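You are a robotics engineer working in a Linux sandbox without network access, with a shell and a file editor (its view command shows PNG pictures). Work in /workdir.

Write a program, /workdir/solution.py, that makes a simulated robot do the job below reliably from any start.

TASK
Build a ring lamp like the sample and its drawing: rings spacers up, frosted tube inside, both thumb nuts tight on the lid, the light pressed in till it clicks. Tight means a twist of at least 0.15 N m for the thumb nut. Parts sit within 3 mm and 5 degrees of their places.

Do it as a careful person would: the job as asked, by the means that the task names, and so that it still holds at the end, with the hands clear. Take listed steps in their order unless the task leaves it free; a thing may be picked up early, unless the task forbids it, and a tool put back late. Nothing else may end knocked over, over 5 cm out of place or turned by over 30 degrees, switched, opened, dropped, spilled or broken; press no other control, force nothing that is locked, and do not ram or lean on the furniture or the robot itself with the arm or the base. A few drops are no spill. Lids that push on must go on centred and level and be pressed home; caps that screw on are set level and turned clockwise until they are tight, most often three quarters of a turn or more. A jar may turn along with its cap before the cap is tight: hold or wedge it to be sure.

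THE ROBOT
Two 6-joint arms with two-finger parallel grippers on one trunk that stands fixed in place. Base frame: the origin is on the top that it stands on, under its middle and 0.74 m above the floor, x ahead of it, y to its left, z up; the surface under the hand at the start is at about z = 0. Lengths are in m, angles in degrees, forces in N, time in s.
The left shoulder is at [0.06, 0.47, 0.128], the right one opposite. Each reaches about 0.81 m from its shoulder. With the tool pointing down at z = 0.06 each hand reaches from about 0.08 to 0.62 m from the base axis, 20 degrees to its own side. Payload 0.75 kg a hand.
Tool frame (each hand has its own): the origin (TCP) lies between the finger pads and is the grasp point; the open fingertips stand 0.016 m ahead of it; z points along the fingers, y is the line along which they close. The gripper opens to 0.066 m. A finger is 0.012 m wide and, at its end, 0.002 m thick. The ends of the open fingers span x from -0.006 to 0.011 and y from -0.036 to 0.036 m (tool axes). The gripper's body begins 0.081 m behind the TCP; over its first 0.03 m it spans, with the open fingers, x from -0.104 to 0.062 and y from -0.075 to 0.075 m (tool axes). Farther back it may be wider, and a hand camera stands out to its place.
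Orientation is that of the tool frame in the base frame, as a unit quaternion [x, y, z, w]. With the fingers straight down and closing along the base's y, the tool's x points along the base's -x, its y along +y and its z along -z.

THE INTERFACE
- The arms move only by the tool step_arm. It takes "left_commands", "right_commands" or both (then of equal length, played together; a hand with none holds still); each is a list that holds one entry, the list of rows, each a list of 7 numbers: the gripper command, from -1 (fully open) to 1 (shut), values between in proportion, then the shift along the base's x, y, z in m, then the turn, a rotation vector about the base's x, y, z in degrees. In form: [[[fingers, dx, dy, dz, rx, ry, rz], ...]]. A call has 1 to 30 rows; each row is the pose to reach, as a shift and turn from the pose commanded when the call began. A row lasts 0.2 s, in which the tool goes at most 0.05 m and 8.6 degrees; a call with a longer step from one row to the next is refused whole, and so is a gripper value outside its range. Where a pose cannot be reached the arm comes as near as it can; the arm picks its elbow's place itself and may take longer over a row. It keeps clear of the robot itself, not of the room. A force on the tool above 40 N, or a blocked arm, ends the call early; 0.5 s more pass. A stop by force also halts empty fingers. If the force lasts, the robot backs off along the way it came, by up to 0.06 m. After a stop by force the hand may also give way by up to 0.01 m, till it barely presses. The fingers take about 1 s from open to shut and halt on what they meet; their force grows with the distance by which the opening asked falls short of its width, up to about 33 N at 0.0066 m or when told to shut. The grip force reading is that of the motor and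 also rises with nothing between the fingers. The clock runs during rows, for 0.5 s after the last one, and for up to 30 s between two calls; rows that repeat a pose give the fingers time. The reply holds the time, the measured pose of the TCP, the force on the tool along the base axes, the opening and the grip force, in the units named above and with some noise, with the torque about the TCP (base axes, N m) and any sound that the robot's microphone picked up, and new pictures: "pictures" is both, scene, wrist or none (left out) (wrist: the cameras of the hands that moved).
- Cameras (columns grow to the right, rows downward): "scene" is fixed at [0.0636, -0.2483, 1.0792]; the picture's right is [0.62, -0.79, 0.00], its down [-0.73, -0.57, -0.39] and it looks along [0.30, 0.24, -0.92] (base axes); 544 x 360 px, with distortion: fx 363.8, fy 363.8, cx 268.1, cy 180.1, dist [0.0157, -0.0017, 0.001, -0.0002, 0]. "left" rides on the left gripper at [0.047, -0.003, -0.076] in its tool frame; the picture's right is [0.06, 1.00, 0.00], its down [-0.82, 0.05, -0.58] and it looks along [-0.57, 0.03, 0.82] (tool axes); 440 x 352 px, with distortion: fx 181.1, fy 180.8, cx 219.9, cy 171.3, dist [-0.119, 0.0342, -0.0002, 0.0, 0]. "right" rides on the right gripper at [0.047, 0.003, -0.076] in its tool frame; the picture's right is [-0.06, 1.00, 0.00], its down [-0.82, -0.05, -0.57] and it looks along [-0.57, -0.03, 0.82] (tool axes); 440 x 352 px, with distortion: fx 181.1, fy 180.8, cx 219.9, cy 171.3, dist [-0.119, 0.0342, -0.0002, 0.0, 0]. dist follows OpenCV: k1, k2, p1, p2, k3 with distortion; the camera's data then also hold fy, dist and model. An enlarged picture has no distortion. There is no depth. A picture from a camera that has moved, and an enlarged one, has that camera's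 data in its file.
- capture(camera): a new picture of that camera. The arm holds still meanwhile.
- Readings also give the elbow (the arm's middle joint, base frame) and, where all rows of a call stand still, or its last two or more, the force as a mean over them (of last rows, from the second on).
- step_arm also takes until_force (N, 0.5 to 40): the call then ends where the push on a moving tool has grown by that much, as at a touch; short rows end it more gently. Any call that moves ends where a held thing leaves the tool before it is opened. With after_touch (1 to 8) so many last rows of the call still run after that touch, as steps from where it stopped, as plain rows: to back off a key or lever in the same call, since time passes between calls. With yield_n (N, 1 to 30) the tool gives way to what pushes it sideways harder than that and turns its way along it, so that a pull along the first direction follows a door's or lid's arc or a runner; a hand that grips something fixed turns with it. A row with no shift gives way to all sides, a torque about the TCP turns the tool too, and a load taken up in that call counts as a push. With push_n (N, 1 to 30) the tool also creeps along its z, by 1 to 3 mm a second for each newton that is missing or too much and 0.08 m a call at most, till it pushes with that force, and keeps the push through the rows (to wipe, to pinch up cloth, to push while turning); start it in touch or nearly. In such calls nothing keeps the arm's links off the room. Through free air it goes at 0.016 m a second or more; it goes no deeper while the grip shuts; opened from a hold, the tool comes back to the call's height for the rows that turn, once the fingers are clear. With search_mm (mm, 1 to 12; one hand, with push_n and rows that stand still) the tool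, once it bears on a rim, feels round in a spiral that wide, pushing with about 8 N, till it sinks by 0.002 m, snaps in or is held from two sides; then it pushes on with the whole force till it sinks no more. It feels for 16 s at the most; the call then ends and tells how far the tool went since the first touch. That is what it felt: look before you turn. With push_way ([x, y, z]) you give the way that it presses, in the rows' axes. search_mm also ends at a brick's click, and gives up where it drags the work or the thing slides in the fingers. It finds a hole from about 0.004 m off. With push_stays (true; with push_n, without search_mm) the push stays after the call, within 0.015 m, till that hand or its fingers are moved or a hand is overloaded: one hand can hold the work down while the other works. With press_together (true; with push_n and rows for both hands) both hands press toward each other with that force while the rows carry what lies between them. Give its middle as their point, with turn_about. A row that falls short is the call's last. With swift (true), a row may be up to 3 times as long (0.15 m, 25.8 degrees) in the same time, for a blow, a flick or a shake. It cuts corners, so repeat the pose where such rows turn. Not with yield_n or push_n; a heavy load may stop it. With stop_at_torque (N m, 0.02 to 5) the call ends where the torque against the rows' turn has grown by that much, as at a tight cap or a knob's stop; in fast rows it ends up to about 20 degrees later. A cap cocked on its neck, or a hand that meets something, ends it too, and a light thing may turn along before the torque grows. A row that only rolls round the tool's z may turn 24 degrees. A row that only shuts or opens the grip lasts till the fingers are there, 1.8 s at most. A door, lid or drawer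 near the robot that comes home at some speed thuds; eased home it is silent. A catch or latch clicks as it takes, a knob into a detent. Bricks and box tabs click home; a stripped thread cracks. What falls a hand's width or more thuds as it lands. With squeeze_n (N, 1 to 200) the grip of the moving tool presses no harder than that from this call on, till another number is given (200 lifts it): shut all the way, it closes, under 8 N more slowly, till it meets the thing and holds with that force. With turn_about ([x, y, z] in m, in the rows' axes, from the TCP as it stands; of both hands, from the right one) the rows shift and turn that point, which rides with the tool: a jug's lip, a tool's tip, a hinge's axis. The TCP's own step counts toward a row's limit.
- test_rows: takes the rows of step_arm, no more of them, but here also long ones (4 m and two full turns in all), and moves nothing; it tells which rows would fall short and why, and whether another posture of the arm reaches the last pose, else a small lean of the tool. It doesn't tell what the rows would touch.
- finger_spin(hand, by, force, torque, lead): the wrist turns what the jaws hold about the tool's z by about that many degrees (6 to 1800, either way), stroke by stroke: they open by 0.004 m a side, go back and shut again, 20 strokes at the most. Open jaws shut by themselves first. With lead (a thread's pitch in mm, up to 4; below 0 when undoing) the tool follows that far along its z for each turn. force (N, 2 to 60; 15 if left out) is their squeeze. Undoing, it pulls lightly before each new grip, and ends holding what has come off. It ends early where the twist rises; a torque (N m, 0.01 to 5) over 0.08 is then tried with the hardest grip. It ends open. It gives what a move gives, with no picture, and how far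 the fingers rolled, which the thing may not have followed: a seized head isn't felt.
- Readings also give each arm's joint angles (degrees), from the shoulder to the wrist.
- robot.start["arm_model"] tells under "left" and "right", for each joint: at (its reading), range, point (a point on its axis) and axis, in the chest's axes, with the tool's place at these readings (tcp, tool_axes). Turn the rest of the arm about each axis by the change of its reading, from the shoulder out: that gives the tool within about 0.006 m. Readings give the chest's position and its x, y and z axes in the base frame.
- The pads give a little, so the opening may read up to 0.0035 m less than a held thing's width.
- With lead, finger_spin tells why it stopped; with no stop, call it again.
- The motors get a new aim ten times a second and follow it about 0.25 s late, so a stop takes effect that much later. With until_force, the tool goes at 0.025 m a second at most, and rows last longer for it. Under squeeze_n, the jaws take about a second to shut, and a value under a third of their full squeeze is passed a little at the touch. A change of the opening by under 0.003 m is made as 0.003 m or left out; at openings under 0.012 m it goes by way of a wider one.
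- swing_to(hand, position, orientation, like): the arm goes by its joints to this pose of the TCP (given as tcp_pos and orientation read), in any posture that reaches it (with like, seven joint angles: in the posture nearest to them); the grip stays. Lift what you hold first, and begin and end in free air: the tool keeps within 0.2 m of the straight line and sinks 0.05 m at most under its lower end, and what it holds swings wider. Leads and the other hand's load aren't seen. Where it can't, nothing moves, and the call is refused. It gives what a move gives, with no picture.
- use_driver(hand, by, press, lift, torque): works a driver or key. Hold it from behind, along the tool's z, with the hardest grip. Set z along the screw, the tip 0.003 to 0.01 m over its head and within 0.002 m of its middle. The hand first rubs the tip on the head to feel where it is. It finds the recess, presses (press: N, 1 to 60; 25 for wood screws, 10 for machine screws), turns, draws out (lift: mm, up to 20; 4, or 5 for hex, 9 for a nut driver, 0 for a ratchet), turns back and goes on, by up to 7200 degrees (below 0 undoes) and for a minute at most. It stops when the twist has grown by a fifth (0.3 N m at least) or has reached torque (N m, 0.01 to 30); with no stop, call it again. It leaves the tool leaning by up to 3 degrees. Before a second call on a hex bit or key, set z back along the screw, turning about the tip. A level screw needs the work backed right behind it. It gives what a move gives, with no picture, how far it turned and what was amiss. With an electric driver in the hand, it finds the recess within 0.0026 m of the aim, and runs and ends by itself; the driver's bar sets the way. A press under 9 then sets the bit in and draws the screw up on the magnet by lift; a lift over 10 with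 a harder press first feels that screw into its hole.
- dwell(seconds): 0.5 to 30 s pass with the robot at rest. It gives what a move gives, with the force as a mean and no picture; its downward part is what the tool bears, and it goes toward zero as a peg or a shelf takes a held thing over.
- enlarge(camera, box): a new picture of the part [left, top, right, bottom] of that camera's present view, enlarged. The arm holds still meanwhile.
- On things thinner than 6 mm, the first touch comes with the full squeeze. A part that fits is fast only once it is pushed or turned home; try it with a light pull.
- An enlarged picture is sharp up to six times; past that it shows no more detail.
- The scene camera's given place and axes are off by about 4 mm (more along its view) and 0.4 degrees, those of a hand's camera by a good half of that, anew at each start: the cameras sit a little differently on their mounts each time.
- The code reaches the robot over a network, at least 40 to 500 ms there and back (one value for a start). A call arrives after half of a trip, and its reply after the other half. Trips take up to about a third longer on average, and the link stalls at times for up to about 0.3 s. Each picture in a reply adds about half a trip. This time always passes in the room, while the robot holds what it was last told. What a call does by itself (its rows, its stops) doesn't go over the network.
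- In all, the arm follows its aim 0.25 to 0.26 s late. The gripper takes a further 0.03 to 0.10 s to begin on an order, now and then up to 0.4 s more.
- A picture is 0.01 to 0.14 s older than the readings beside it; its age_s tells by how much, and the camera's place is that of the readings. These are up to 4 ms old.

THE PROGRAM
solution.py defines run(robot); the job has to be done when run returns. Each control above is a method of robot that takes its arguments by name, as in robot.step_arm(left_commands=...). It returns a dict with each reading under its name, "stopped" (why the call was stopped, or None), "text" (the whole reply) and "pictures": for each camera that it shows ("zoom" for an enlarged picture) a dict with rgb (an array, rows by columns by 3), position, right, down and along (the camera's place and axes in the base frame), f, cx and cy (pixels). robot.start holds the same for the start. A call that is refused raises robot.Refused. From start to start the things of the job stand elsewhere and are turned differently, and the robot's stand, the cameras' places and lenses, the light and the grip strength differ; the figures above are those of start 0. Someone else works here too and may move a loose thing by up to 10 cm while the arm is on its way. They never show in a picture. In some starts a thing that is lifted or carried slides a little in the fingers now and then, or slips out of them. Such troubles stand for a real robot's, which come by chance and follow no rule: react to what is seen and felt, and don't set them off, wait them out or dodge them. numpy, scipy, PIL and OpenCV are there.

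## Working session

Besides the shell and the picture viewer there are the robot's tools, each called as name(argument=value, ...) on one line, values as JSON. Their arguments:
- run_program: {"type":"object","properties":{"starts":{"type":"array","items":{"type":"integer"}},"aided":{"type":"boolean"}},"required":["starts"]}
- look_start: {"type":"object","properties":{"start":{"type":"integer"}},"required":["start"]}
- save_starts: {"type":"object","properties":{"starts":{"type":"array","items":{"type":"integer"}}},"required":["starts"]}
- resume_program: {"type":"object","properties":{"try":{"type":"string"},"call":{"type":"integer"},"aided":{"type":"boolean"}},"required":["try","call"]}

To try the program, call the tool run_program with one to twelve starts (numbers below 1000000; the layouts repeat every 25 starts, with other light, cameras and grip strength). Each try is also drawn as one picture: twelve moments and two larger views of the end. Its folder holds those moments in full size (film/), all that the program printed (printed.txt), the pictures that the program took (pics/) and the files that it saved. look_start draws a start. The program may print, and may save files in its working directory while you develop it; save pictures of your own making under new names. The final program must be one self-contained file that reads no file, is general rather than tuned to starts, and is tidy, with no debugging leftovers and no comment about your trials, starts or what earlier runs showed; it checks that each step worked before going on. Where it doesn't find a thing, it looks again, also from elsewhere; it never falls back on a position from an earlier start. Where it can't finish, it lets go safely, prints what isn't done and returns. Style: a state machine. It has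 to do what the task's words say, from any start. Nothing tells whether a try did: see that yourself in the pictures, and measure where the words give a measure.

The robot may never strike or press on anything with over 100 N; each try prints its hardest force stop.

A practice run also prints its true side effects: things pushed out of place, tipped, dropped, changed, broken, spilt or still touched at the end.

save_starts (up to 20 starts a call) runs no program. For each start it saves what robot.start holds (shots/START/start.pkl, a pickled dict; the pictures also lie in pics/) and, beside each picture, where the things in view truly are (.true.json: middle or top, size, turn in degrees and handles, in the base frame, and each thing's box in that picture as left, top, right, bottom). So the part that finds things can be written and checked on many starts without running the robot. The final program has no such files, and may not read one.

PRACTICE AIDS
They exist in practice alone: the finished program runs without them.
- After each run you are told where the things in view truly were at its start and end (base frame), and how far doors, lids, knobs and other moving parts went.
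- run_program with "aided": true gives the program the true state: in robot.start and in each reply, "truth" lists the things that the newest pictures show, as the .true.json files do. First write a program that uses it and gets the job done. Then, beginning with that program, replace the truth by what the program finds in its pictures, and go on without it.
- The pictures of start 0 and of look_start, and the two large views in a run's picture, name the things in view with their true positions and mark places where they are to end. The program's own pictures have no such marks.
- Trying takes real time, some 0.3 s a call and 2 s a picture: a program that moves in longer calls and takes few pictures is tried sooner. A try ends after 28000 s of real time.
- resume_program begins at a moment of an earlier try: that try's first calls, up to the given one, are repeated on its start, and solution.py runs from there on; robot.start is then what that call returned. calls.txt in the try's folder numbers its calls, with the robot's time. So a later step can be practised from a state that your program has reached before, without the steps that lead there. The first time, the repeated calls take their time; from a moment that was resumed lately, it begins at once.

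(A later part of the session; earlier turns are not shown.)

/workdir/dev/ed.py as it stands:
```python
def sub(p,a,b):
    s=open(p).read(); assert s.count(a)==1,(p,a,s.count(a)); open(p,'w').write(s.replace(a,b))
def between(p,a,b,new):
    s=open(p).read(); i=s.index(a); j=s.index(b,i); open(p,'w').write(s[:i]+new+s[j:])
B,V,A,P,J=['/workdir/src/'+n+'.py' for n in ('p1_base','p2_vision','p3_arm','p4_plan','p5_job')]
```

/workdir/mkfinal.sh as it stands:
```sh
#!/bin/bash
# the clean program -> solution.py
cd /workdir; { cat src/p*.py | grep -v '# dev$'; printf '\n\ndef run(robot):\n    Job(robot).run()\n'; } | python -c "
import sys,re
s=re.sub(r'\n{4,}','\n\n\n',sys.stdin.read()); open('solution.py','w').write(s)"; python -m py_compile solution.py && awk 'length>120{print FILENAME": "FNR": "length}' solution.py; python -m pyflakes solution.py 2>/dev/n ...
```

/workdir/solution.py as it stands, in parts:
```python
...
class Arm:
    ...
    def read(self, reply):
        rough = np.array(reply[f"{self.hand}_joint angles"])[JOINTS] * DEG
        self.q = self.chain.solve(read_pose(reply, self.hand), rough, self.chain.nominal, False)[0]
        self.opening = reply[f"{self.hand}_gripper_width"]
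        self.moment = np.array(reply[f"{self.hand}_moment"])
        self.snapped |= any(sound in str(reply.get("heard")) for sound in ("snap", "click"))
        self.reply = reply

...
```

```bash
cd /workdir && grep -v '# dev$' src/p2_vision.py
```

```text
# ------------------------------------------------------------------ pictures

MAT_COLOUR = np.array([0.835, 1.0, 0.78])


def loft(*sections):
    """The corners of a convex body, from sections given as (z, x span, y span)."""
    return np.array([(x, y, z) for z, xs, ys in sections for x in xs for y in ys])


FINGER_PARTS = [loft((0.0175, (-0.007, 0.007), (-0.001, 0.003)), (-0.06, (-0.022, 0.0235), (0.001, 0.026))),
                loft((-0.045, (-0.02, 0.026), (0.018, 0.045)), (-0.07, (-0.02, 0.026), (0.001, 0.045)))]


def white_balance(rgb):
    """Gains for the three colours that give the mat its usual hue."""
    pixels = cv2.blur(rgb, (3, 3)).reshape(-1, 3).astype(float)
    mat = pixels[(pixels[:, 1] > pixels[:, 0] + 5) & (pixels[:, 1] > np.maximum(pixels[:, 2], 45))]
    if len(mat) < 2000:
        return np.ones(3)
    return MAT_COLOUR / np.median(mat / mat[:, 1:2], axis=0)


def ramp(values, low, high):
    return np.clip((values - low) / (high - low), 0, 1)


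class View:
    """A picture with its lens, the pose it was taken from and what its colours suggest."""

    def __init__(self, picture, pose, gains):
        self.pose = pose
        self.focal = np.array([picture["f"], picture.get("fy", picture["f"])])
        self.centre = np.array([picture["cx"], picture["cy"]]) - 0.5
        self.distortion = np.array(picture.get("dist", np.zeros(5)), float)
        self.rgb = (picture["rgb"] * gains).astype(np.float32)
        self.size = np.array(self.rgb.shape[1::-1])
        self.clear = np.ones(self.rgb.shape[:2], np.float32)
        self.bloom = 0.0
        self.layers = {}

    def layer(self, name):
        if name not in self.layers:
            r, g, b = cv2.split(cv2.GaussianBlur(self.rgb, (0, 0), 0.6))
            warm, blue = np.log((r + 4) / (g + 4)), np.log((b + 4) / (g + 4))
            green = ramp(-warm, 0.04, 0.11) * ramp(-blue, 0.04, 0.11) * ramp(blue, -0.6, -0.45)
            glow = r - 0.4 * g - 0.4 * b
            self.layers[name] = {
                "glow": lambda: glow,
                "colour": lambda: np.array([r, g, b]),
                "blue": lambda: b,
                "dark": lambda: -g,
                "rim": lambda: ramp(b / np.maximum(cv2.morphologyEx(b, cv2.MORPH_OPEN, np.ones((7, 7))), 8), 1.05, 1.2)
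                * ramp(blue, -0.33, -0.23) * (1 - green),
                "wood": lambda: ramp(warm - blue, 0.3, 0.45) * ramp(warm, -0.04, 0.03) * ramp(r, 45, 65) * ramp(
                    glow / np.maximum(cv2.dilate(glow, np.ones((5, 5))), 1), 0.35, 0.6),
                "mat": lambda: green,
                "brass": lambda: ramp(warm, -0.06, 0.0) * ramp(r, 50, 70) * np.maximum(
                    ramp(-blue, 0.4, 0.6), ramp(r, 215, 240)),
                "grey": lambda: (1 - green) * ramp(blue, -0.3, -0.2),
                "spot": lambda: ramp(r / np.maximum(cv2.morphologyEx(r, cv2.MORPH_OPEN, self.probe()), 8), 1.2, 1.45),
            }[name]().astype(np.float32)
        return self.layers[name]

    def probe(self):
        """A patch somewhat wider than the pale spot on the light."""
        width = int(np.clip(0.02 * self.focal[0] / max(self.pose.p[2] - LIGHT_HEIGHT, 0.05), 5, 60)) | 1
        return np.ones((width, width), np.uint8)

    def project(self, points, pose=None):
        pose = pose or self.pose
        local = (np.asarray(points) - pose.p) @ pose.R
        flat = local[..., :2] / np.maximum(local[..., 2:], 0.2 * np.linalg.norm(local, axis=-1, keepdims=True))
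        r2 = (flat ** 2).sum(-1, keepdims=True)
        k1, k2, p1, p2, k3 = self.distortion
        skew = 2 * flat.prod(-1, keepdims=True) * (p1, p2) + (r2 + 2 * flat ** 2) * (p2, p1)
        return (flat * (1 + r2 * (k1 + r2 * (k2 + r2 * k3))) + skew) * self.focal + self.centre

    def rays(self, pixels):
        matrix = np.array([[self.focal[0], 0, self.centre[0]], [0, self.focal[1], self.centre[1]], [0, 0, 1]])
        flat = cv2.undistortPoints(np.asarray(pixels, float).reshape(-1, 1, 2), matrix, self.distortion)[:, 0]
        return np.c_[flat, np.ones(len(flat))]

    def sample(self, image, pixels):
        return ndimage.map_coordinates(image, np.moveaxis(pixels[..., ::-1], -1, 0), order=1)

    def shows(self, point):
        """Whether a point lies in the clear part of the picture and is seen from well above."""
        return unit(self.pose.p - point)[2] > 0.5 and self.sample(self.clear, self.project([point]))[0] > 0.5

    def coarseness(self, point):
        """A measure of how much of a level surface one pixel covers at a point."""
        return self.pose.p[2] / unit(self.pose.p - point)[2] ** 2

    def hide(self, points):
        """Leave out the part of the picture that a convex thing covers."""
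        hull = cv2.convexHull(np.clip(self.project(points), -9999, 9999).astype(np.int32))
        cv2.fillConvexPoly(self.clear, hull, 0.0)

    def hide_fingers(self, tool, opening):
        for part, side in itertools.product(FINGER_PARTS, (-1, 1)):
            self.hide(tool.place((part + (0, opening / 2, 0)) * (1, side, 1)))

    def trace(self, outline, pose, reach):
        """Find the picture's edges within so many pixels of an outline."""
        found = [self.trace_curve(curve, pose, layer, reach) for layer, curve in outline.items()]
        return Edges(*map(np.concatenate, zip(*found)))

    def trace_curve(self, curve, pose, layer, reach):
        """Seek across a curve for where the layer falls off outward, or the colour changes in any way."""
        points, outward, along = pose.place(curve[0]), curve[1] @ pose.R.T, curve[2] @ pose.R.T
        pixels = self.project(points)
        normals = unit((self.project(points + 1e-4 * along) - pixels)[:, ::-1] * (1, -1))
        normals *= np.sign(((self.project(points + 1e-4 * outward) - pixels) * normals).sum(1))[:, None]
        steps = np.arange(-np.ceil(reach) - 1.5, np.ceil(reach) + 1.6, 0.5)
        lines = pixels[:, None] + normals[:, None] * steps[:, None]
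        profile = np.array([self.sample(plane, lines) for plane in self.layer(layer).reshape(-1, *self.clear.shape)])
        drop, steps = profile[..., :-4] - profile[..., 4:], steps[2:-2]
        drop = np.linalg.norm(drop, axis=0) if layer == "colour" else drop[0]
        best = 1 + np.argmax((drop * np.exp(-0.3 * (steps / reach) ** 2))[:, 1:-1], axis=1)
        before, peak, after = (drop[np.arange(len(best)), best + k] for k in (-1, 0, 1))
        offsets = steps[best] + 0.25 * np.clip((after - before) / np.maximum(2 * peak - before - after, 1e-6), -2, 2)
        seen = self.sample(self.clear, lines).min(axis=1) > 0.9
        found = seen & (peak > 9) & (peak >= np.maximum(before, after))
        return curve[0][found], (pixels + normals * offsets[:, None])[found], normals[found], seen


@dataclass
class Edges:
    """Points of an outline, and the picture's edges that were found for them."""
    points: np.ndarray
    pixels: np.ndarray
    normals: np.ndarray
    seen: np.ndarray

    def misses(self, view, pose, camera=None):
        return ((view.project(pose.place(self.points), camera) - self.pixels) * self.normals).sum(1)


# ------------------------------------------------------------------ outlines
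# An outline names, for each layer of a picture, the curves that show in it.

def circle(radius, count, centre=(0, 0, 0), hole=False):
    """A curve: points, the way out of the material at each, and the edge's direction."""
    angles = np.arange(count) * 2 * np.pi / count
    out = np.c_[np.cos(angles), np.sin(angles), np.zeros(count)]
    return np.array([centre + radius * out, -out if hole else out, cross(UP, out)])


def joined(*curves):
    return np.concatenate(curves, axis=1)


def moved(curve, shift):
    return np.array([curve[0] + shift, curve[1], curve[2]])


def bore_of(kind):
    return LID_BORE if kind == "lid" else RING_BORE


def plate_outline(kind, holes=False):
    """The upper face of a ring or the lid. Its rod holes lie on the x axis."""
    curves = [circle(PLATE_RADIUS[kind], 72), circle(bore_of(kind), 48, hole=True)]
    if holes:
        curves += [circle(HOLE_RADIUS, 16, (side * ROD_OFFSET, 0, 0), hole=True) for side in (-1, 1)]
    return {"glow": joined(*curves)}


def rod_sides(camera, floor=0.0, inner=-1.0, outer=BASE_RADIUS, rods=(-1, 1)):
    """The rods' sides, as far as a camera sees them against the plate at the height floor above the base."""
    heights = np.arange(floor + 0.003, ROD_LENGTH - 0.001, 0.0015)
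    curves = [np.zeros((3, 0, 3))]
    for rod, side in itertools.product(rods, (-1, 1)):
        axis = heights[:, None] * UP + (rod * ROD_OFFSET, 0, 0)
        across = side * unit(cross(UP, axis - camera))
        points = axis + 1.1 * ROD_RADIUS * across
        behind = camera + (points - camera) * (camera[2] - floor) / np.maximum(camera[2] - points[:, 2:], 1e-3)
        radius = np.hypot(behind[:, 0], behind[:, 1])
        backed = (radius > inner + 0.004) & (radius < outer - 0.004)
        curves.append(np.array([points, -across, 0 * points + UP])[:, backed])
    return joined(*curves)


def base_outline(camera):
    return {"glow": joined(circle(BASE_RADIUS, 72), rod_sides(camera))}


def drum_sides(camera, radius, height):
    """The two lines at which a camera sees the side of a cylinder end. Its top lies at the origin."""
    if np.hypot(*camera[:2]) <= radius:
        return np.zeros((3, 0, 3))
    depths = np.linspace(0.1, 0.9, int(height / min(0.003, radius / 2)))[:, None] * height * UP
    spread = np.arccos(radius / np.hypot(*camera[:2]))
    outs = [heading(np.arctan2(camera[1], camera[0]) + side * spread) for side in (-1, 1)]
    return joined(*[[radius * out - depths, 0 * depths + out, 0 * depths + UP] for out in outs])


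def drum_border(camera, radius, height, count=48, foot=True):
    """What a camera above it sees of the border of a cylinder whose top lies at the origin."""
    rim = circle(radius, count)
    far = ((camera - rim[0]) * rim[1]).sum(1) < 0
    return joined(rim[:, far], moved(rim[:, ~far & foot], -height * UP), drum_sides(camera, radius, height))


def body_outline(kind):
    """All edges of a small round part that show, from whichever side it is seen."""
    rims = [circle(radius, 32, -depth * UP) for radius, *ends in DRUMS[kind] for depth in ends]

    def outline(camera):
        curve = joined(*rims, *[moved(drum_sides(camera, radius, bottom - top), -top * UP)
                                for radius, top, bottom in DRUMS[kind]])
        x, y, z = (curve[0] + unit(camera - curve[0]) * np.linspace(0, 0.03, 25)[:, None, None]).T
        hidden = [(np.hypot(x, y) < radius - 0.0002) & (-z > top + 0.0002) & (-z < bottom - 0.0002)
                  for radius, top, bottom in DRUMS[kind]]
        return {"colour": curve[:, ~np.any(hidden, axis=(0, 2))]}

    return outline


def tube_outline(camera):
    return {"blue": joined(drum_border(camera, TUBE_RADIUS, TUBE_LENGTH), TUBE_END)}


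def light_head(camera):
    return moved(drum_border(camera + 0.001 * UP, LIGHT_RADIUS, LIGHT_HEAD - 0.001), -0.001 * UP)


LIGHT_FACE = circle(LIGHT_SPOT, 32, hole=True)
TUBE_END = circle(TUBE_BORE, 48, hole=True)
SPACERS = joined(*[moved(side, (x, y, RING_PITCH - PLATE_THICKNESS) + along * side[2])
                   for side in [circle(SPACER_WIDTH / 2, 4)] for along in (-0.002, 0, 0.002)
                   for x, y in itertools.product((-SPACER_OFFSET, SPACER_OFFSET), repeat=2)])
ROD_END = circle(ROD_RADIUS - 0.001, 24)
NUT_FACE = joined(circle(NUT_RADIUS, 48), circle(ROD_RADIUS, 24, hole=True))
NUT_BACK = joined(circle(NUT_RADIUS, 48, (NUT_BODY - NUT_HEIGHT) * UP), circle(NUT_COLLAR, 24), circle(ROD_RADIUS, 24))
OUTLINES = {**{kind: plate_outline(kind, holes=True) for kind in PLATE_RADIUS},
            "base": base_outline, "tube": tube_outline, "nut": {"colour": NUT_FACE},
            "light": lambda camera: {"dark": joined(light_head(camera), LIGHT_FACE)}}
# In the drawing's shade the light is no darker than the mat.
BENCH_OUTLINES = {**OUTLINES, "light": lambda camera: {"colour": light_head(camera), "dark": LIGHT_FACE}}


def jacobian_of(function, count, step=1e-6):
    base = function(np.zeros(count))
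    return base, np.transpose([(function(step * e) - base) / step for e in np.eye(count)])


@dataclass
class Fit:
    pose: Pose
    share: float
    count: int


def fit_pose(views, outline, pose, spread, reach=0.004):
    """Move a pose until its outline lies on the pictures' edges.

    spread tells how far it may go along and about the base axes; reach, how far
    from the outline the first edges are sought. The outline may be a function of
    the camera's place in the thing's own axes. Each of several views may be a little off by itself.
    """
    start, slack = pose, np.zeros((len(views), 3))
    spread = np.r_[spread, 0.3, np.full(slack.size, 0.001 if len(views) > 1 else 1e-6)]
    for narrowing in (1, 0.6, 0.3, 0.15, 0.05, 0.05):
        traced = []
        for view, shift in zip(views, slack):
            width = max(2.0, narrowing * reach * view.focal[0] / np.linalg.norm(view.pose.p - pose.p))
            shape = outline(pose.inverse().place(view.pose.p)) if callable(outline) else outline
            traced.append((view, shift, view.trace(shape, pose.shifted(shift), width), width))
        scale = np.array([0.25 * width for _, _, edges, width in traced for _ in edges.points])
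        if len(scale) < 8:
            return Fit(pose, 0.0, 0)
        misses, J = jacobian_of(lambda x: np.concatenate(
            [e.misses(v, pose.nudged(x).shifted(shift)) + v.bloom + x[6] for v, shift, e, _ in traced]), 7)
        J = np.c_[J, block_diag(*np.split(J[:, :3], np.cumsum([len(e.points) for _, _, e, _ in traced])[:-1]))]
        moved, step = np.r_[start.twist_to(pose), 0, slack.ravel()], np.zeros(len(spread))
        for _ in range(5):
            weights = 1 / (1 + ((misses + J @ step) / scale) ** 2) ** 2 / scale ** 2
            step = -np.linalg.solve((J.T * weights) @ J + np.diag(spread ** -2),
                                    (J.T * weights) @ misses + moved / spread ** 2)
        pose, slack = pose.nudged(step), slack + step[7:].reshape(-1, 3)
    good = int((np.abs(misses + J @ step) < 0.8).sum())
    return Fit(pose, good / max(1, sum(e.seen.sum() for _, _, e, _ in traced)), good)


def seek(views, outline, pose, spread, radius, step=0.002):
    """Like fit_pose, for a thing that may lie this far off: it starts from places all round, the nearest first."""
    best = Fit(pose, 0.0, 0)
    for k in range(int((radius / step) ** 2) + 1):
        fit = fit_pose(views, outline, pose @ Pose(step * np.sqrt(k) * heading(2.4 * k)), spread, 2 * step)
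        best = max(best, fit, key=lambda f: f.count)
        if best.share > 0.65:
            break
    return best


FLAT = np.array([0.02, 0.02, 1e-6, 1e-6, 1e-6, 1e-6])
FLAT_TURNING = np.array([0.02, 0.02, 1e-6, 1e-6, 1e-6, 0.2])
UPRIGHT = np.array([0.02, 0.02, 0.02, 1e-6, 1e-6, 1e-6])
FREE = np.array([0.02, 0.02, 0.02, 0.2, 0.2, 0.2])


def hole_yaw(views, pose):
    """The turn of a plate about its own axis that puts its rod holes on two dark spots."""
    angles = np.arange(-90, 90) * DEG
    ring = np.stack([ROD_OFFSET * np.c_[np.cos(angles + a), np.sin(angles + a), 0 * angles] for a in (0, np.pi)])
    spot, around = circle(0.55 * HOLE_RADIUS, 8)[0], circle(1.7 * HOLE_RADIUS, 12)[0]
    total, weight = np.zeros((2, 180)), np.full((2, 180), 1e-6)
    for view in views:
        inner, outer = (view.project(pose.place(ring[:, :, None] + s)) for s in (spot, around))
        seen = view.sample(view.clear, outer).min(-1) > 0.9
        face = np.percentile(view.sample(view.layer("glow"), outer), 25, axis=-1)
        total += seen * (1 - np.percentile(view.sample(view.layer("glow"), inner), 80, axis=-1)
                         / np.maximum(face, 20)) * (face > 20)
        weight += seen
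    score = ndimage.gaussian_filter1d((total / weight).sum(0), 1.5, mode="wrap")
    return angles[np.argmax(score)]


def shows_spacers(view, pose):
    edges = view.trace({"colour": SPACERS}, pose, 1.0)
    return len(edges.points) >= 0.17 * edges.seen.sum()


def rod_yaw(views, pose):
    """The turn of the base that puts its rods on two dark lines."""
    def darkness(angle):
        turned, drops = pose @ level(0, 0, 0, angle), []
        for view in views:
            points, inward, _ = rod_sides(turned.inverse().place(view.pose.p))
            beside, on = (view.project(turned.place(points + k * ROD_RADIUS * inward)) for k in (-0.8, 1))
            drops.append((view.sample(view.layer("glow"), beside) - view.sample(view.layer("glow"), on))
                         * (view.sample(view.clear, on) > 0.9))
        return np.concatenate(drops).sum()

    return max(np.arange(0, 180, 2) * DEG, key=darkness)


# ----------------------------------------------------------------- detection

CELL = 0.002
AREA, NEAR_AREA = (0.04, 0.70, -0.66, 0.68), (0.06, 0.53, -0.59, 0.59)


def plate_zones(kind, top=PLATE_THICKNESS):
    inner, outer = bore_of(kind), PLATE_RADIUS[kind]
    return [("wood", False, top, 0, inner - 0.004), ("wood", True, top, inner + 0.002, inner + 0.008),
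            ("wood", True, top, outer - 0.006, outer - 0.002), ("wood", False, top, outer + 0.002, outer + 0.006)]


# Each kind is a set of bands round its middle: (layer, expected there, height, inner radius, outer radius).
# The first band lies on the thing's top.
PATTERNS = {kind: plate_zones(kind) for kind in PLATE_RADIUS}
PATTERNS["base"] = [("wood", True, BASE_TOP, 0, 0.022), ("wood", True, BASE_TOP, 0.044, 0.053),
                    ("wood", False, BASE_TOP, 0.059, 0.065)]
PATTERNS["nut"] = [("brass", True, NUT_HEIGHT, 0.005, 0.0095), ("brass", False, NUT_HEIGHT, 0.016, 0.021),
                   ("mat", True, NUT_HEIGHT, 0.022, 0.03)]
PATTERNS["light"] = [("grey", True, LIGHT_HEIGHT, 0, 0.015), ("spot", True, LIGHT_HEIGHT, 0, 0.004),
                     ("spot", False, LIGHT_HEIGHT, 0.01, 0.014), ("mat", True, LIGHT_HEIGHT, 0.026, 0.036)]
PATTERNS["tube"] = [("rim", True, TUBE_LENGTH, 0.0217, 0.0237), ("rim", False, TUBE_LENGTH, 0, 0.017),
                    ("grey", True, 0.09, 0, 0.018), ("grey", True, 0.03, 0, 0.018)]

# What is left of that where a part has fallen and may lie any way.
FALLEN_PATTERNS = {**{kind: plate_zones(kind, RING_PITCH) for kind in PLATE_RADIUS},
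                   "nut": [("brass", True, 0.011, 0, 0.006), ("brass", False, 0.011, 0.018, 0.024)],
                   "light": [("grey", True, 0.018, 0, 0.013), ("grey", False, 0.018, 0.028, 0.034)],
                   "tube": [("grey", True, TUBE_RADIUS, 0, 0.02), ("grey", False, TUBE_RADIUS, 0.058, 0.064)]}


def band(inner, outer):
    half = int(outer / CELL) + 1
    radius = np.hypot(*np.mgrid[-half:half + 1, -half:half + 1]) * CELL
    kernel = ((radius >= inner) & (radius <= outer)).astype(np.float32)
    return kernel / kernel.sum()


def top_view(views, layer, height, area):
    """A layer of the pictures laid on a level plane, and how well each cell was seen."""
    x, y = np.meshgrid(np.arange(area[0], area[1], CELL), np.arange(area[2], area[3], CELL), indexing="ij")
    cells = np.stack([x, y, np.full_like(x, height)], -1)
    total, weight = np.zeros(x.shape, np.float32), np.zeros(x.shape, np.float32)
    for view in views:
        pixels = view.project(cells).astype(np.float32)
        steep = unit(view.pose.p - cells)[..., 2]
        seen = cv2.remap(view.clear, pixels, None, cv2.INTER_LINEAR) * ramp(steep, 0.5, 1.0) ** 2
        total += seen * cv2.remap(view.layer(layer), pixels, None, cv2.INTER_LINEAR)
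        weight += seen
    return total / np.maximum(weight, 1e-6), (weight > 0.003).astype(np.float32)


def detect(views, kinds, area=AREA, least=0.6, patterns=PATTERNS):
    """The things of these kinds in the pictures, best first, as (score, kind, pose of the top)."""
    maps, found = {}, []
    for kind in kinds:
        scores = []
        for layer, expected, height, inner, outer in patterns[kind]:
            if (layer, height) not in maps:
                maps[layer, height] = top_view(views, layer, height, area)
            image, seen = maps[layer, height]
            cover = cv2.filter2D(seen, -1, band(inner, outer), borderType=cv2.BORDER_CONSTANT)
            mean = cv2.filter2D(image * seen, -1, band(inner, outer), borderType=cv2.BORDER_CONSTANT)
            mean /= np.maximum(cover, 1e-3)
            scores.append((mean if expected else 1 - mean) * (cover > 0.55))
        score = 0.7 * np.min(scores, axis=0) + 0.3 * np.mean(scores, axis=0)
        for i, j in np.argwhere((score > least) & (score == ndimage.maximum_filter(score, 9))):
            top = level(area[0] + i * CELL, area[2] + j * CELL, patterns[kind][0][2])
            found.append((float(score[i, j]), kind, top))
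    kept = []
    for candidate in sorted(found, key=lambda c: -c[0]):
        if all(apart(candidate[2].p, other[2].p) > 0.022 for other in kept):
            kept.append(candidate)
    return kept


def blob_middle(views, kind, point):
    """The middle of the patch of a fallen part's colour that lies near a point."""
    layer, _, height, _, _ = FALLEN_PATTERNS[kind][0]
    for _ in range(4):
        area = around(point, np.hypot(RADIUS[kind], HEIGHT[kind] / 2))
        point = area[::2] + CELL * np.array(ndimage.center_of_mass(top_view(views, layer, height, area)[0] ** 2 + 1e-6))
    return point


def around(point, radius):
    return point[0] - radius, point[0] + radius, point[1] - radius, point[1] + radius


# --------------------------------------------------------------- calibration

def levelled(view):
    """The camera's pose, tipped so that the rings' bores come out round and of the right size."""
    mask = (view.layer("wood") > 0.5).astype(np.uint8)
    contours, family = cv2.findContours(mask, cv2.RETR_CCOMP, cv2.CHAIN_APPROX_NONE)
    bores = [c[:, 0] for c, f in zip(contours, family[0] if contours else []) if f[3] >= 0 and len(c) > 40]
    bores = [view.rays(c[::len(c) // 20]) for c in bores if view.sample(view.clear, c).min() > 0.9]

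    def score(pose):
        total = 0.0
        for rays in bores:
            rays = rays @ pose.R.T
            if unit(rays)[:, 2].max() > -0.4:
                continue
            points = rays[:, :2] / rays[:, 2:] * (PLATE_THICKNESS - pose.p[2])
            middle = np.linalg.lstsq(np.c_[2 * points, np.ones(len(points))], (points ** 2).sum(1), rcond=None)[0]
            misfit = np.mean((np.linalg.norm(points - middle[:2], axis=1) - RING_BORE - 0.0005) ** 2)
            total += 1 / (1 + misfit / 0.0012 ** 2)
        return total

    best = view.pose
    for step, span in ((3 * DEG, 4), (DEG, 2), (0.3 * DEG, 2)):
        tips = itertools.product(np.arange(-span, span + 1) * step, repeat=2)
        best = max((best.nudged(np.array([0, 0, 0, a, b, 0])) for a, b in tips), key=score)
    return best


@dataclass
class Sighting:
    """A calibration picture: whose it is, the joint readings, and the edges of each landmark in it."""
    chain: Chain
    q: np.ndarray
    view: View
    edges: dict


def adjust(chains, sightings, landmarks, tolerance):
    """One step of fitting the arms' errors and the landmarks' places to all edges at once."""
    size = len(Chain.SPREAD)
    spread = np.r_[np.tile(Chain.SPREAD, len(chains)), np.full(2 * len(landmarks), 0.1)]
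    H = np.diag(spread ** -2)
    g = np.r_[np.concatenate([c.errors for c in chains]), np.zeros(2 * len(landmarks))] / spread ** 2
    slack = np.diag(np.repeat([0.0002, 0.03 * DEG], 3) ** -2)
    for s in sightings:
        chain, load = s.chain, s.chain.load(s.q)
        camera = chain.actual(s.q) @ chain.lens()
        _, motion = jacobian_of(lambda e: camera.twist_to(
            chain.actual(s.q, chain.errors + e, load) @ chain.lens(chain.errors + e)), size)
        first = size * chains.index(chain)
        local_H, local_g = np.zeros((len(g) + 6,) * 2), np.zeros(len(g) + 6)
        for index, edges in s.edges.items():
            misses, J = jacobian_of(lambda x: edges.misses(s.view, landmarks[index][1], camera.nudged(x)), 6)
            misses = misses + chain.errors[Chain.BLOOM]
            rows = np.zeros((len(misses), len(local_g)))
            rows[:, first:first + size], rows[:, first + Chain.BLOOM], rows[:, -6:] = J @ motion, 1, J
            column = size * len(chains) + 2 * index
            rows[:, column:column + 2] = -J[:, :2]
            weights = 1 / (1 + (misses / tolerance) ** 2) ** 2 / tolerance ** 2
            local_H += (rows.T * weights) @ rows
            local_g += (rows.T * weights) @ misses
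        give = local_H[:-6, -6:] @ np.linalg.inv(local_H[-6:, -6:] + slack)
        H += local_H[:-6, :-6] - give @ local_H[-6:, :-6]
        g += local_g[:-6] - give @ local_g[-6:]
    step = -np.linalg.solve(H * np.outer(spread, spread), g * spread) * spread
    for k, chain in enumerate(chains):
        chain.errors = chain.errors + step[k * size:(k + 1) * size]
    for index, (_, pose) in enumerate(landmarks):
        pose.p[:2] += step[size * len(chains) + 2 * index:][:2]
    for s in sightings:
        s.view.pose, s.view.bloom = s.chain.actual(s.q) @ s.chain.lens(), s.chain.errors[Chain.BLOOM]


def calibrate(chains, sightings):
    """Learn the arms' errors from pictures of the rings. Returns the share of edges that then fit."""
    bore = {"glow": circle(RING_BORE, 48, hole=True)}
    for rough in (True, False):
        landmarks = []
        for s in sightings:
            s.edges = {}
            if rough:
                s.view.pose = levelled(s.view)
            for _, kind, pose in detect([s.view], RING_RADIUS, around(s.view.pose.p, 0.4), 0.75):
                outline = bore if rough else plate_outline(kind)
                fit = fit_pose([s.view], outline, pose, FLAT)
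                near = [i for i, (k, p) in enumerate(landmarks)
                        if apart(p.p, fit.pose.p) < (0.08 if k == kind else 0.045)]
                if fit.count > 20:
                    landmarks += [] if near else [(kind, fit.pose)]
                    s.edges[near[0] if near else len(landmarks) - 1] = s.view.trace(outline, fit.pose, 3)
        for tolerance in (40, 20, 10, 5, 3, 2, 1):
            adjust(chains, sightings, landmarks, tolerance)
    return refine(chains, sightings)


def refine(chains, sightings):
    """Improve a rough calibration with all rings in all pictures."""
    landmarks = [(kind, pose) for _, kind, pose in detect([s.view for s in sightings], PLATE_RADIUS, least=0.75)]
    for reach, tolerance in ((4, 1.5), (3, 0.7), (2, 0.4), (2, 0.4)):
        for s in sightings:
            s.edges = {i: s.view.trace(plate_outline(kind), pose, reach)
                       for i, (kind, pose) in enumerate(landmarks) if unit(s.view.pose.p - pose.p)[2] > 0.55}
            s.edges = {i: e for i, e in s.edges.items() if len(e.points) > 30}
        adjust(chains, sightings, landmarks, tolerance)
    shares = []
    for chain in chains:
        misses = [e.misses(s.view, landmarks[i][1]) + s.view.bloom
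                  for s in sightings if s.chain is chain for i, e in s.edges.items()]
        shares.append(np.mean(np.abs(np.concatenate(misses)) < 0.5) if len(misses) > 8 else 0.0)
    return min(shares)
```

```bash
cd /workdir && grep -v '# dev$' src/p4_plan.py; sed -n 258,296p src/p5_job.py | grep -v '# dev$'
```

```text
# ------------------------------------------------------------ parts and places

@dataclass(eq=False)
class Part:
    """A thing of some kind, and the pose of its top."""
    kind: str
    pose: Pose

    @property
    def middle(self):
        return self.pose.place(-HEIGHT[self.kind] / 2 * UP)

    def overlaps(self, other):
        return apart(self.middle, other.middle) < 0.8 * (RADIUS[self.kind] + RADIUS[other.kind])


def fit_loose(views, kind, pose, radius):
    """The pose of a part that lies on the bench within this distance of a place.

    A single view is a close one. It also tells a ring or a nut that lies upside down.
    """
    if kind == "base":
        pose = seek(views, {"glow": circle(BASE_RADIUS, 72)}, pose, FLAT, radius).pose
        return fit_pose(views, base_outline, pose @ level(0, 0, 0, rod_yaw(views, pose)), FLAT_TURNING)
    if kind in DRUMS and not pose.upright and (kind == "light" or pose.tilt > 30 * DEG):
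        return fit_pose(views, body_outline(kind), pose, FLAT_TURNING, radius / 2)
    close, pose = len(views) == 1, pose if pose.upright else pose @ underside(kind)
    spread = np.array([0.02, 0.02, 0.002, 0.01, 0.01, 1e-6]) if close else FLAT
    if kind in PLATE_RADIUS:
        pose = seek(views, plate_outline(kind), pose, spread, radius).pose
        fit = fit_pose(views, OUTLINES[kind], pose @ level(0, 0, 0, hole_yaw(views, pose)), np.r_[spread[:5], 0.1])
        upside_down = close and kind != "lid" and not shows_spacers(views[0], fit.pose)
    else:
        fit = seek(views, BENCH_OUTLINES[kind], pose, spread, radius)
        back = seek(views, {"colour": NUT_BACK}, fit.pose, spread, 0.004) if close and kind == "nut" else fit
        upside_down = back.count > fit.count + 12
        fit = back if upside_down else fit
    return Fit(fit.pose @ underside(kind), fit.share, fit.count) if upside_down else fit


def fit_fallen(views, kind, pose):
    """The pose of a part that has fallen near a place: a plate may lean on something, the others may lie any way."""
    if kind in PLATE_RADIUS:
        tips = [(0, 0, 0), *(12 * DEG * heading(angle * DEG) for angle in range(0, 360, 60))]
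        fits = [fit_pose(views, plate_outline(kind), Pose(pose.p, turn(tip)), FREE, 0.008) for tip in tips]
    else:
        x, y = blob_middle(views, kind, pose.p)
        middles = [level(x, y, height, angle * DEG) @ Pose(R=turn((tilt * DEG, 0, 0)))
                   for tilt, height in RESTS[kind] for angle in range(0, 360, 20 if tilt % 180 else 360)]
        fits = [fit_pose(views, body_outline(kind), middle @ Pose(HEIGHT[kind] / 2 * UP), FLAT_TURNING,
                         RADIUS[kind] / 3) for middle in middles]
    return max(fits, key=lambda fit: fit.share * (fit.count > 30))


def best_views(views, point):
    return sorted((view for view in views if view.shows(point)), key=lambda view: view.coarseness(point))[:5]


def recognise(views, kinds):
    """The parts of these kinds that stand on the bench, best first."""
    found = []
    for score, kind, pose in detect(views, kinds, least=0.42):
        near = best_views(views, pose.p)
        if near and (score > 0.68 or kind in ("tube", "light")) and not any(map(Part(kind, pose).overlaps, found)):
            fit = fit_loose(near, kind, pose, 0.018 if kind == "light" else 0.004)
            if fit.share > {"nut": 0.68, "light": 0.5}.get(kind, 0.55) and fit.count > (60 if kind == "light" else 30):
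                found.append(Part(kind, fit.pose))
    return found


def recognise_fallen(views, kind, known):
    """The parts of a kind that lie in any way, besides the known ones."""
    found = []
    for _, _, pose in detect(views, [kind], NEAR_AREA, 0.55, FALLEN_PATTERNS)[:8]:
        near = best_views(views, pose.p)
        if near and not any(map(Part(kind, pose).overlaps, known + found)):
            fit = fit_fallen(near, kind, pose)
            if fit.share > 0.42 and fit.count > 60 and not any(map(Part(kind, fit.pose).overlaps, found)):
                found.append(Part(kind, fit.pose))
    return found


def fit_held(view, kind, pose):
    """The pose of a part in the fingers.

    One picture hardly tells a nut's height, so that is kept. The tube's lean is told by its far end, seen through it.
    """
    turning, sliding = 0.1 if kind in PLATE_RADIUS else 1e-6, 0.0005 if kind == "nut" else 0.005
    top = seek([view], OUTLINES[kind], pose, [0.01, 0.01, sliding, turning, turning, turning], 0.008)
    if kind != "tube" or not pose.upright:
        return top
    foot = fit_pose([view], {"dark": TUBE_END}, top.pose @ level(0, 0, -TUBE_LENGTH), FLAT, 0.012)
    axes = turn(cross(top.pose.R[:, 2], unit(top.pose.p - foot.pose.p))) @ top.pose.R
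    return Fit(Pose(top.pose.p, axes), top.share, top.count) if foot.share > 0.55 else top


# The lamp's parts in their order, in the axes of the base's top. The rods lie on its x axis.
LID_TOP = len(RING_ORDER) * RING_PITCH + PLATE_THICKNESS
STEPS = [*(Part(kind, level(0, 0, i * RING_PITCH + PLATE_THICKNESS)) for i, kind in enumerate(RING_ORDER)),
         Part("tube", level(0, 0, TUBE_LENGTH)),
         Part("lid", level(0, 0, LID_TOP)),
         *(Part("nut", level(side * ROD_OFFSET, 0, LID_TOP + NUT_HEIGHT)) for side in (1, -1)),
         Part("light", level(0, 0, LID_TOP + LIGHT_HEAD))]


def face_outline(plate):
    """The face of a plate in the lamp. The lowest ring's near rim does not show against the base."""
    face = plate_outline(plate.kind)["glow"]
    return lambda camera: {"glow": face[:, (((camera - face[0]) * face[1]).sum(1) > 0.015) | (plate is not STEPS[0])]}


def lamp_outline(steps):
    """The lamp with these parts on it: its uppermost plate with its spacers, and its rods or the nuts on them."""
    plate = ([Part("base", Pose())] + [step for step in steps if step.kind in PLATE_RADIUS])[-1]
    nuts = [moved(NUT_FACE, step.pose.p) for step in steps if step.kind == "nut"]
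    spacers = [moved(SPACERS, plate.pose.p)] if plate.kind in RING_RADIUS else []
    height, rods = plate.pose.p[2], (1, -1)[len(nuts):]
    tips = [np.array([rod * ROD_OFFSET, 0, ROD_LENGTH - 0.0007]) for rod in rods]

    def outline(camera):
        ends = [moved(drum_border(camera - tip, ROD_RADIUS, min(0.022, tip[2] - height), 12, False), tip)
                for tip in tips]
        details = {"colour": joined(*ends, *nuts, *spacers)}
        if plate.kind == "base":
            return {**base_outline(camera), **details}
        inner, outer = bore_of(plate.kind), PLATE_RADIUS[plate.kind]
        face = circle(outer, 72) if len(steps) == len(STEPS) else face_outline(plate)(camera - height * UP)["glow"]
        return {"glow": joined(moved(face, height * UP), rod_sides(camera, height, inner, outer, rods)), **details}

    return outline


def fit_lamp(views, steps, pose, far=False):
    """The pose of the lamp, which may have been shoved and turned a little, or far."""
    outline = lamp_outline(steps)
    radius, step, swing = (0.11, 0.005, 87) if far else (0.028, 0.002, 39)
    pose = seek(views, outline, pose, FLAT_TURNING, radius, step).pose
    fits = {angle: fit_pose(views, outline, pose @ level(0, 0, 0, angle * DEG), FLAT_TURNING)
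            for angle in range(-swing, swing + 1, 3)}
    return fits[max(fits, key=lambda angle: fits[angle].count - abs(angle) / 3)]


def mouth_of(step):
    """The pose in which a part just touches what it goes onto or into."""
    floor = {"tube": LID_TOP - RING_PITCH, "light": LID_TOP}.get(step.kind, ROD_LENGTH)
    return level(*step.pose.p[:2], floor + HEIGHT[step.kind])


def fit_placed(views, step, lamp):
    """The pose of a part that was left on the lamp, anywhere between its seat and its mouth."""
    outline = face_outline(step) if step.kind in PLATE_RADIUS else OUTLINES[step.kind]
    outline = {"blue": TUBE_END} if step.kind == "tube" else outline
    spread = FREE if step.kind in PLATE_RADIUS else UPRIGHT
    best = Fit(lamp, 0.0, 0)
    for height in np.arange(0, mouth_of(step).p[2] - step.pose.p[2] + 0.004, 0.004):
        fit = fit_pose(views, outline, (lamp @ step.pose).shifted(height * UP), spread)
        best = max(best, fit, key=lambda f: f.count)
        if best.share > 0.65:
            break
    return best


def fit_astray(views, step, lamp):
    """The pose of a plate that lies or hangs crookedly on the lamp. The places that look most like it are tried."""
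    outline, seat = plate_outline(step.kind), lamp @ step.pose
    points, outward, _ = outline["glow"][:, ::3]

    def free(shifts):
        return shifts[..., 2] > 0.003 - 0.3 * np.hypot(shifts[..., 0], shifts[..., 1])

    shifts = np.mgrid[-0.08:0.081:0.008, -0.08:0.081:0.008, -0.016:0.19 - seat.p[2]:0.008].reshape(3, -1).T
    places, fits = seat.p + shifts[free(shifts) & (np.hypot(*shifts.T[:2]) < 0.081)], []
    for tip in [(0, 0, 0), *(tilt * DEG * heading(a * DEG) for tilt in (15, 30) for a in range(0, 360, 900 // tilt))]:
        scores = 0
        for view in views:
            on, off = (view.project(places[:, None] + (points + k * outward) @ turn(tip).T) for k in (-0.004, 0.004))
            drops = view.sample(view.layer("glow"), on) - view.sample(view.layer("glow"), off)
            scores += (np.tanh(drops / 20) * view.sample(view.clear, off)).sum(1)
        fits += [fit_pose(views, outline, Pose(places[i], turn(tip)), FREE, 0.008) for i in np.argsort(-scores)[:5]]
    best = max(fits, key=lambda fit: fit.count * free(fit.pose.p - seat.p))
    return Fit(best.pose @ level(0, 0, 0, hole_yaw(views, best.pose)), best.share, best.count)


def drum_points(radius, height, step=0.004):
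    """Points on the top and the side of a cylinder whose top lies at the origin."""
    rings = [(r, 0) for r in np.arange(step / 2, radius, step)] + [(radius, z) for z in np.arange(0, height, step)]
    return np.concatenate([circle(r, int(2 * np.pi * r / step) + 3, -z * UP)[0] for r, z in rings])


def points_of(part):
    points = drum_points(RADIUS[part.kind], HEIGHT[part.kind])
    if part.kind == "base":
        rod = drum_points(ROD_RADIUS, ROD_LENGTH)
        points = np.concatenate([points] + [rod + (side * ROD_OFFSET, 0, ROD_LENGTH) for side in (-1, 1)])
    return part.pose.place(points)


def fixture_points():
    """The front of the drawing and of the sample, the drawing's feet, and the robot's own posts."""
    y, z = np.mgrid[-0.25:0.42:0.008, 0.006:0.4:0.008].reshape(2, -1)
    card = y > -0.04
    front = np.c_[np.where(card, 0.542 + 0.45 * (z - 0.086), 0.555), y, z][np.where(card, z > 0.08, z < 0.24)]
    sides = [np.mgrid[0.542:0.63:0.005, y:y + 0.001, 0.006:0.09:0.005].reshape(3, -1).T
             for y in (-0.05, 0.036, 0.044, 0.346, 0.354)]
    posts = [drum_points(radius, height, 0.008) + (x, y, height) for x, y, radius, height in (
        (0, 0, 0.06, 0.4), (0.06, 0.47, 0.06, 0.17), (0.06, -0.47, 0.06, 0.17),
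        (0.06, 0.47, 0.1, 0.02), (0.06, -0.47, 0.1, 0.02))]
    return np.concatenate([front, *sides, *posts])


FIXTURES = fixture_points()


# ------------------------------------------------------------------- planning

HOVER, CLEAR_HEIGHT = 0.04, ROD_LENGTH + 0.025


def block(x, y, z):
    return loft((z[0], x, y), (z[1], x, y))


HAND_BODY = [block((-0.023, 0.023), (-0.078, 0.078), (-0.073, -0.1)),
             block((0.02, 0.065), (-0.012, 0.012), (-0.072, -0.095)),
             block((-0.116, 0), (-0.028, 0.028), (-0.096, -0.142)),
             block((-0.042, 0.042), (-0.042, 0.042), (-0.1, -0.23))]


class Shape:
    """Convex bodies that move with the tool."""

    def __init__(self, bodies):
        self.faces = [np.unique(ConvexHull(body).equations.round(6), axis=0) for body in bodies]
        corners = np.concatenate(bodies)
        self.low, self.high = corners.min(0) - 0.02, corners.max(0) + 0.02

    @classmethod
    def of_hand(cls, opening):
        return cls(HAND_BODY + [(part + (0, opening / 2, 0)) * (1, side, 1)
                                for part in FINGER_PARTS for side in (-1, 1)])

    @classmethod
    def of_part(cls, kind, held):
        rim = circle(RADIUS[kind], 16)[0]
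        return cls([held.place(np.concatenate([rim, rim - HEIGHT[kind] * UP]))])

    def clearance(self, way, points):
        """How near the bodies come to the points on a way of straight lines (0.02 m at most)."""
        least = 0.02
        for start, end in zip(way, way[1:] or way):
            for place in np.linspace(start.p, end.p, int(np.linalg.norm(end.p - start.p) / 0.015) + 2):
                local = (points - place) @ start.R
                local = local[((local > self.low) & (local < self.high)).all(1)]
                for faces in self.faces if len(local) else []:
                    least = min(least, (local @ faces[:, :3].T + faces[:, 3]).max(1).min())
                if least < 0:
                    return least
        return least


@dataclass
class Grasp:
    """The tool's pose in a part's axes, the width that it grips, and how little it is liked."""
    tool: Pose
    width: float
    cost: float

    @property
    def opening(self):
        """Those that lean far are for tight places."""
        return min(self.width + (0.018 if self.tool.tilt < 48 * DEG else 0.011), FULL_OPENING)

    @property
    def from_below(self):
        return self.tool.R[2, 2] > 0


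def leaning(lean):
    """The tool's axes, closing along x and leaning about it, and how far its tips then reach below the TCP."""
    return turn((lean, 0, 0)) @ turn(np.pi / 2 * UP) @ DOWN, FINGERTIP * np.cos(lean) + 0.006 * abs(np.sin(lean))


def grasps_for(kind):
    """Plates are taken by their wall, best astride a rod hole; the other parts from outside."""
    grasps = []
    if kind in PLATE_RADIUS:
        inner, outer = bore_of(kind), PLATE_RADIUS[kind]
        for angle, flip, lean in itertools.product(range(-75, 91, 15), (0, np.pi), (-45, *range(-40, 41, 10), 45)):
            axes, tips = leaning(lean * DEG)
            tool = Pose((0, -(FINGERTIP - 0.004) * axes[1, 2], tips - PLATE_THICKNESS + 0.001), axes)
            tool = level(0, 0, 0, angle * DEG) @ level((inner + outer) / 2, 0, 0, flip) @ tool
            grasps.append(Grasp(tool, outer - inner, abs(angle) / 60 + (lean / 20) ** 2))
    else:
        depth, liked = {"tube": (0.018, -30), "nut": (0.0135, 0), "light": (0.017, 0)}[kind]
        for lean in range(-60, 61, 5):
            axes, tips = leaning(lean * DEG)
            tool = Pose((0, -(axes @ (PAD_MIDDLE, 0, FINGERTIP - 0.008))[1], tips - depth), axes)
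            grasps.append(Grasp(tool, 2 * RADIUS[kind], ((lean - liked) / 15) ** 2))
    return sorted(grasps, key=lambda grasp: grasp.cost)


GRASPS = {step.kind: grasps_for(step.kind) for step in STEPS}
GRASPS_FROM_BELOW = {kind: [Grasp(underside(kind) @ grasp.tool, grasp.width, grasp.cost) for grasp in grasps]
                     for kind, grasps in GRASPS.items()}


def turns_of(kind, pose):
    """The poses of a part that look alike."""
    return [pose @ level(0, 0, 0, angle * DEG) for angle in range(0, 360, 180 if kind in PLATE_RADIUS else 15)]


def raised(pose, height):
    return Pose((*pose.p[:2], max(height, pose.p[2])), pose.R)


def strain(arm, poses):
    """How awkward the arm stands in these poses; infinite where it can't."""
    worst = 0.0
    for pose in poses:
        q = arm.chain.joints_for(pose)
        if q is None:
            return np.inf
        worst = max(worst, (max(50 * DEG - q[2], 0) / (25 * DEG)) ** 2 + 0.3 * (q[5] / np.pi) ** 2 + (q[3] / 2) ** 2)
    return worst


def crowding(gap):
    return np.inf if gap < 0.002 else 2 * (max(0.012 - gap, 0) / 0.01) ** 2


@dataclass
class Route:
    """Where a part lies or goes, the tool's way from there up to a safe height, its cost and how it sets out."""
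    pose: Pose
    way: list
    cost: float
    back: np.ndarray = field(default_factory=UP.copy)


NO_ROUTE = Route(Pose(), [], np.inf)


def route_from_bench(arm, kind, poses, grasp, obstacles):
    """The best way to take a part off the bench with this grasp, or to set it down there.

    It sets out straight up or, from under something, backward along the fingers.
    """
    hand, load = Shape.of_hand(grasp.opening), Shape.of_part(kind, grasp.tool.inverse())
    obstacles = obstacles[np.linalg.norm(obstacles - poses[0].p, axis=1) < 0.4]
    best = NO_ROUTE
    for slanting, pose in itertools.product((False, True), poses):
        tool = pose @ grasp.tool
        if tool.R[2, 2] > -0.45 or (kind in DRUMS and abs(tool.R[2, 1]) > 0.13) or (slanting and best.cost < 2):
            continue
        back = -tool.R[:, 2] if slanting else UP
        above = tool.shifted(HOVER * back)
        if tool.place(np.concatenate(HAND_BODY))[:, 2].min() < 0.012 or strain(arm, [above]) >= best.cost:
            continue
        near = slanting + crowding(hand.clearance([tool, above], obstacles))
        for pull in (0, 0.025, 0.05, 0.075, 0.1) if near < best.cost else ():
            clear = above.shifted(pull * unit((back if slanting else arm.chain.shoulder - tool.p) * (1, 0.5, 0)))
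            way = [clear, raised(clear, SAFE_HEIGHT + max(tool.p[2] - 0.02, 0))]
            cost = near + 4 * pull + strain(arm, [tool, *way])
            if (cost < best.cost and load.clearance(way, obstacles) > 0.006
                    and hand.clearance([above, *way], obstacles) > 0.006):
                best = Route(pose, way, cost, back)
    return best


def straightened(kind, pose):
    """The pose of a plate that is turned level about its highest point."""
    tipping = pose.tilt * unit(cross(pose.R[:, 2], UP))
    pivot = pose.p + RADIUS[kind] * unit(cross(tipping, pose.R[:, 2]))
    return Pose(pivot + 0.003 * UP, turn(tipping)) @ pose.shifted(-pivot)


def route_off_lamp(arm, kind, poses, grasp, obstacles):
    """The best way to take a plate that lies or hangs crookedly on the lamp, level it and lift it off the rods."""
    hand, best = Shape.of_hand(grasp.opening), NO_ROUTE
    for pose in poses:
        tool, flat = pose @ grasp.tool, straightened(kind, pose)
        top = raised(flat.shifted(0.02 * UP), BASE_TOP + CLEAR_HEIGHT + PLATE_THICKNESS) @ grasp.tool
        ways = [tool, tool.shifted(HOVER * pose.R[:, 2]), top], [flat @ grasp.tool, top]
        cost = crowding(min(hand.clearance(way, obstacles) for way in ways))
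        if cost < best.cost:
            cost += strain(arm, ways[0])
        if cost < best.cost:
            best = Route(pose, [top], cost)
    return best


def route_to_lamp(arm, step, lamp, grasp, obstacles):
    """The best way to bring a part over its place in the lamp, by way of a pose from which that place shows."""
    hand, best = Shape.of_hand(grasp.width + 0.012), NO_ROUTE
    depth = min(mouth_of(step).p[2] - step.pose.p[2] - 0.008, 0.08 if step.kind == "tube" else 0.02)
    for mouth in turns_of(step.kind, lamp @ mouth_of(step)):
        tool = mouth @ grasp.tool
        way = [tool.shifted((CLEAR_HEIGHT + HEIGHT[step.kind] - mouth_of(step).p[2]) * UP)]
        if step.kind == "tube":
            way.append(way[0].shifted(0.11 * unit((arm.chain.shoulder - tool.p) * (1, 1, 0))))
        elif step.kind not in PLATE_RADIUS:
            way.append(way[0].shifted(-1.5 * RADIUS[step.kind] * unit(tool.R[:, 0] * (1, 1, 0))))
        cost = strain(arm, way)
        if cost < best.cost:
            cost += crowding(hand.clearance([tool.shifted(-depth * UP), tool], obstacles))
        if cost < best.cost:
            best = Route(mouth, way, cost)
    return best


@dataclass(eq=False)
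class Plan:
    arm: Arm
    part: Part
    grasp: Grasp
    source: Route
    target: Route
    doubt: float

    @property
    def cost(self):
        return self.grasp.cost + self.source.cost + self.target.cost + self.doubt

    @property
    def to_lamp(self):
        return self.target.pose.p[2] > BASE_TOP + ROD_LENGTH and not self.grasp.from_below


def upright_over(arm, point, contact, elbow=30 * DEG):
    """The most upright pose, with the elbow bent this much, that brings a point of the tool to a point of the room."""
    bearing = np.arctan2(*(point - arm.chain.shoulder)[1::-1])
    for lean in range(30):
        axes = turn(bearing * UP) @ turn((0, -lean * DEG, 0)) @ DOWN
        q = arm.chain.joints_for(Pose(point - axes @ contact, axes))
        if q is not None and q[2] > elbow:
            break
    return Pose(point - axes @ contact, axes)


def viewpoint(arm, point, azimuth, tip, distance):
    """The tool's pose that shows a point clear of the fingers, seen from this bearing and this far off the vertical."""
    axes = turn(azimuth * UP) @ turn((0, tip - 22 * DEG, 0)) @ turn(np.pi * UP) @ DOWN
    camera = point + distance * (np.sin(tip) * heading(azimuth) + np.cos(tip) * UP)
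    return Pose(camera - axes @ arm.chain.mount.p, axes)


            if miss[2] > -depth / 2 and abs(miss[2]) > 0.001 and np.hypot(*miss[:2]) < 0.0015:
                self.bias[2] = max(self.bias[2] - max(miss[2], 0.003), -0.01)
                miss = self.stroke(aim, -depth)
            if miss[2] < -depth / 2 and (self.step.kind in DRUMS or self.on_both_rods(mouth)):
                return miss
            self.bias -= 0.6 * miss * ACROSS
            arm.slide(0.02 * UP, rest=2, pictures="wrist")
            self.measure(arm.view())
        raise Setback(f"the {self.step.kind} does not go in")

    def on_both_rods(self, mouth):
        """Whether both holes of the held plate are seen below the rods' tips.

        On one rod it turns in the fingers and may jam. It is then left hanging, to be taken with a better grasp.
        """
        view = self.measure(self.plan.arm.look())
        pose = mouth.inverse() @ view.tool @ self.held
        lower, upper = sorted(pose.place((side * ROD_OFFSET, 0, 0))[2] for side in (-1, 1))
        if lower < -0.006 and (pose.tilt > 5 * DEG or np.hypot(*pose.p[:2]) > 0.004):
            self.let_go()
            raise Setback(f"the {self.step.kind} is not on both rods")
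        return upper < -0.002

    def floor(self, mouth, held):
        """How far below its mouth the hand can follow a part that it holds so."""
        hand, lamp = Shape.of_hand(self.plan.grasp.width + 0.012), self.lamp_points
        floor = self.step.pose.p[2] - mouth_of(self.step).p[2]
        while floor < 0 and hand.clearance([mouth.shifted(floor * UP) @ held.inverse()], lamp) < 0.003:
            floor += 0.001
        return floor

    def take_hold(self, plan, target, pose, back=UP):
        """Come in from just behind the target and shut the fingers on the part that lies in this pose."""
        arm, grasp = plan.arm, plan.grasp
        arm.settle(target.shifted(0.02 * back), 0.002, 3)
        arm.slide(((target.p - arm.tool.p) @ back + 0.003) * back)
        arm.settle(target, 0.0015, 3)
        arm.set_fingers(0, squeeze_n=25 if plan.part.kind == "tube" else 200)
```

```bash
cd /workdir && for d in runs/057_start*; do echo "$d first $(stat -c %y $(ls -tr $d/* -d | head -1) | cut -c12-19) last $(stat -c %y $d/film.png | cut -c12-19)"; done; nproc; uptime; df -h /workdir | tail -1
python - <<'E'
exec(open('/workdir/dev/ed.py').read())
sub(P,'"""Those that lean far are for tight places."""','"""How far the fingers open for it: less in a grasp that leans far, which is one for tight places."""')
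E
./mkfinal.sh; cp solution.py dev/final_058.py; tail -25 solution.py
```

```text
runs/057_start49 first 00:00:00 last 00:00:00
runs/057_start50 first 00:00:00 last 00:00:00
runs/057_start51 first 00:00:00 last 00:00:00
runs/057_start52 first 00:00:00 last 00:00:00
runs/057_start53 first 00:00:00 last 00:00:00
runs/057_start54 first 00:00:00 last 00:00:00
runs/057_start55 first 00:00:00 last 00:00:00
runs/057_start56 first 00:00:00 last 00:00:00
2
 08:06:30 up 1 day,  8:00,  0 users,  load average: 0.00, 0.00, 0.00
/dev/vda        252G   14G   68G  17% /
2015 solution.py
        self.lamp_seen_by = None
        for arm in self.arms:
            if self.held and arm is self.plan.arm and arm.opening > 0.008:
                arm.rise(self.plan.target.way[-1].p[2])
                arm.swing(arm.goal)
                with suppress(Setback):
                    view = arm.look_from(self.plan.source.way[-1])
                    if not self.plan.grasp.from_below:
                        self.measure(view)
                self.set_down(self.plan.source)
            else:
                arm.set_fingers(arm.opening + 0.012, 4)
                arm.rise(SAFE_HEIGHT)
                arm.swing(arm.goal)
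            self.park(arm)
        self.held = None
        return self.check if self.at_lamp else self.search if self.lamp else self.survey

    def finish(self):
        for arm in self.arms:
            self.park(arm)


def run(robot):
    Job(robot).run()
```

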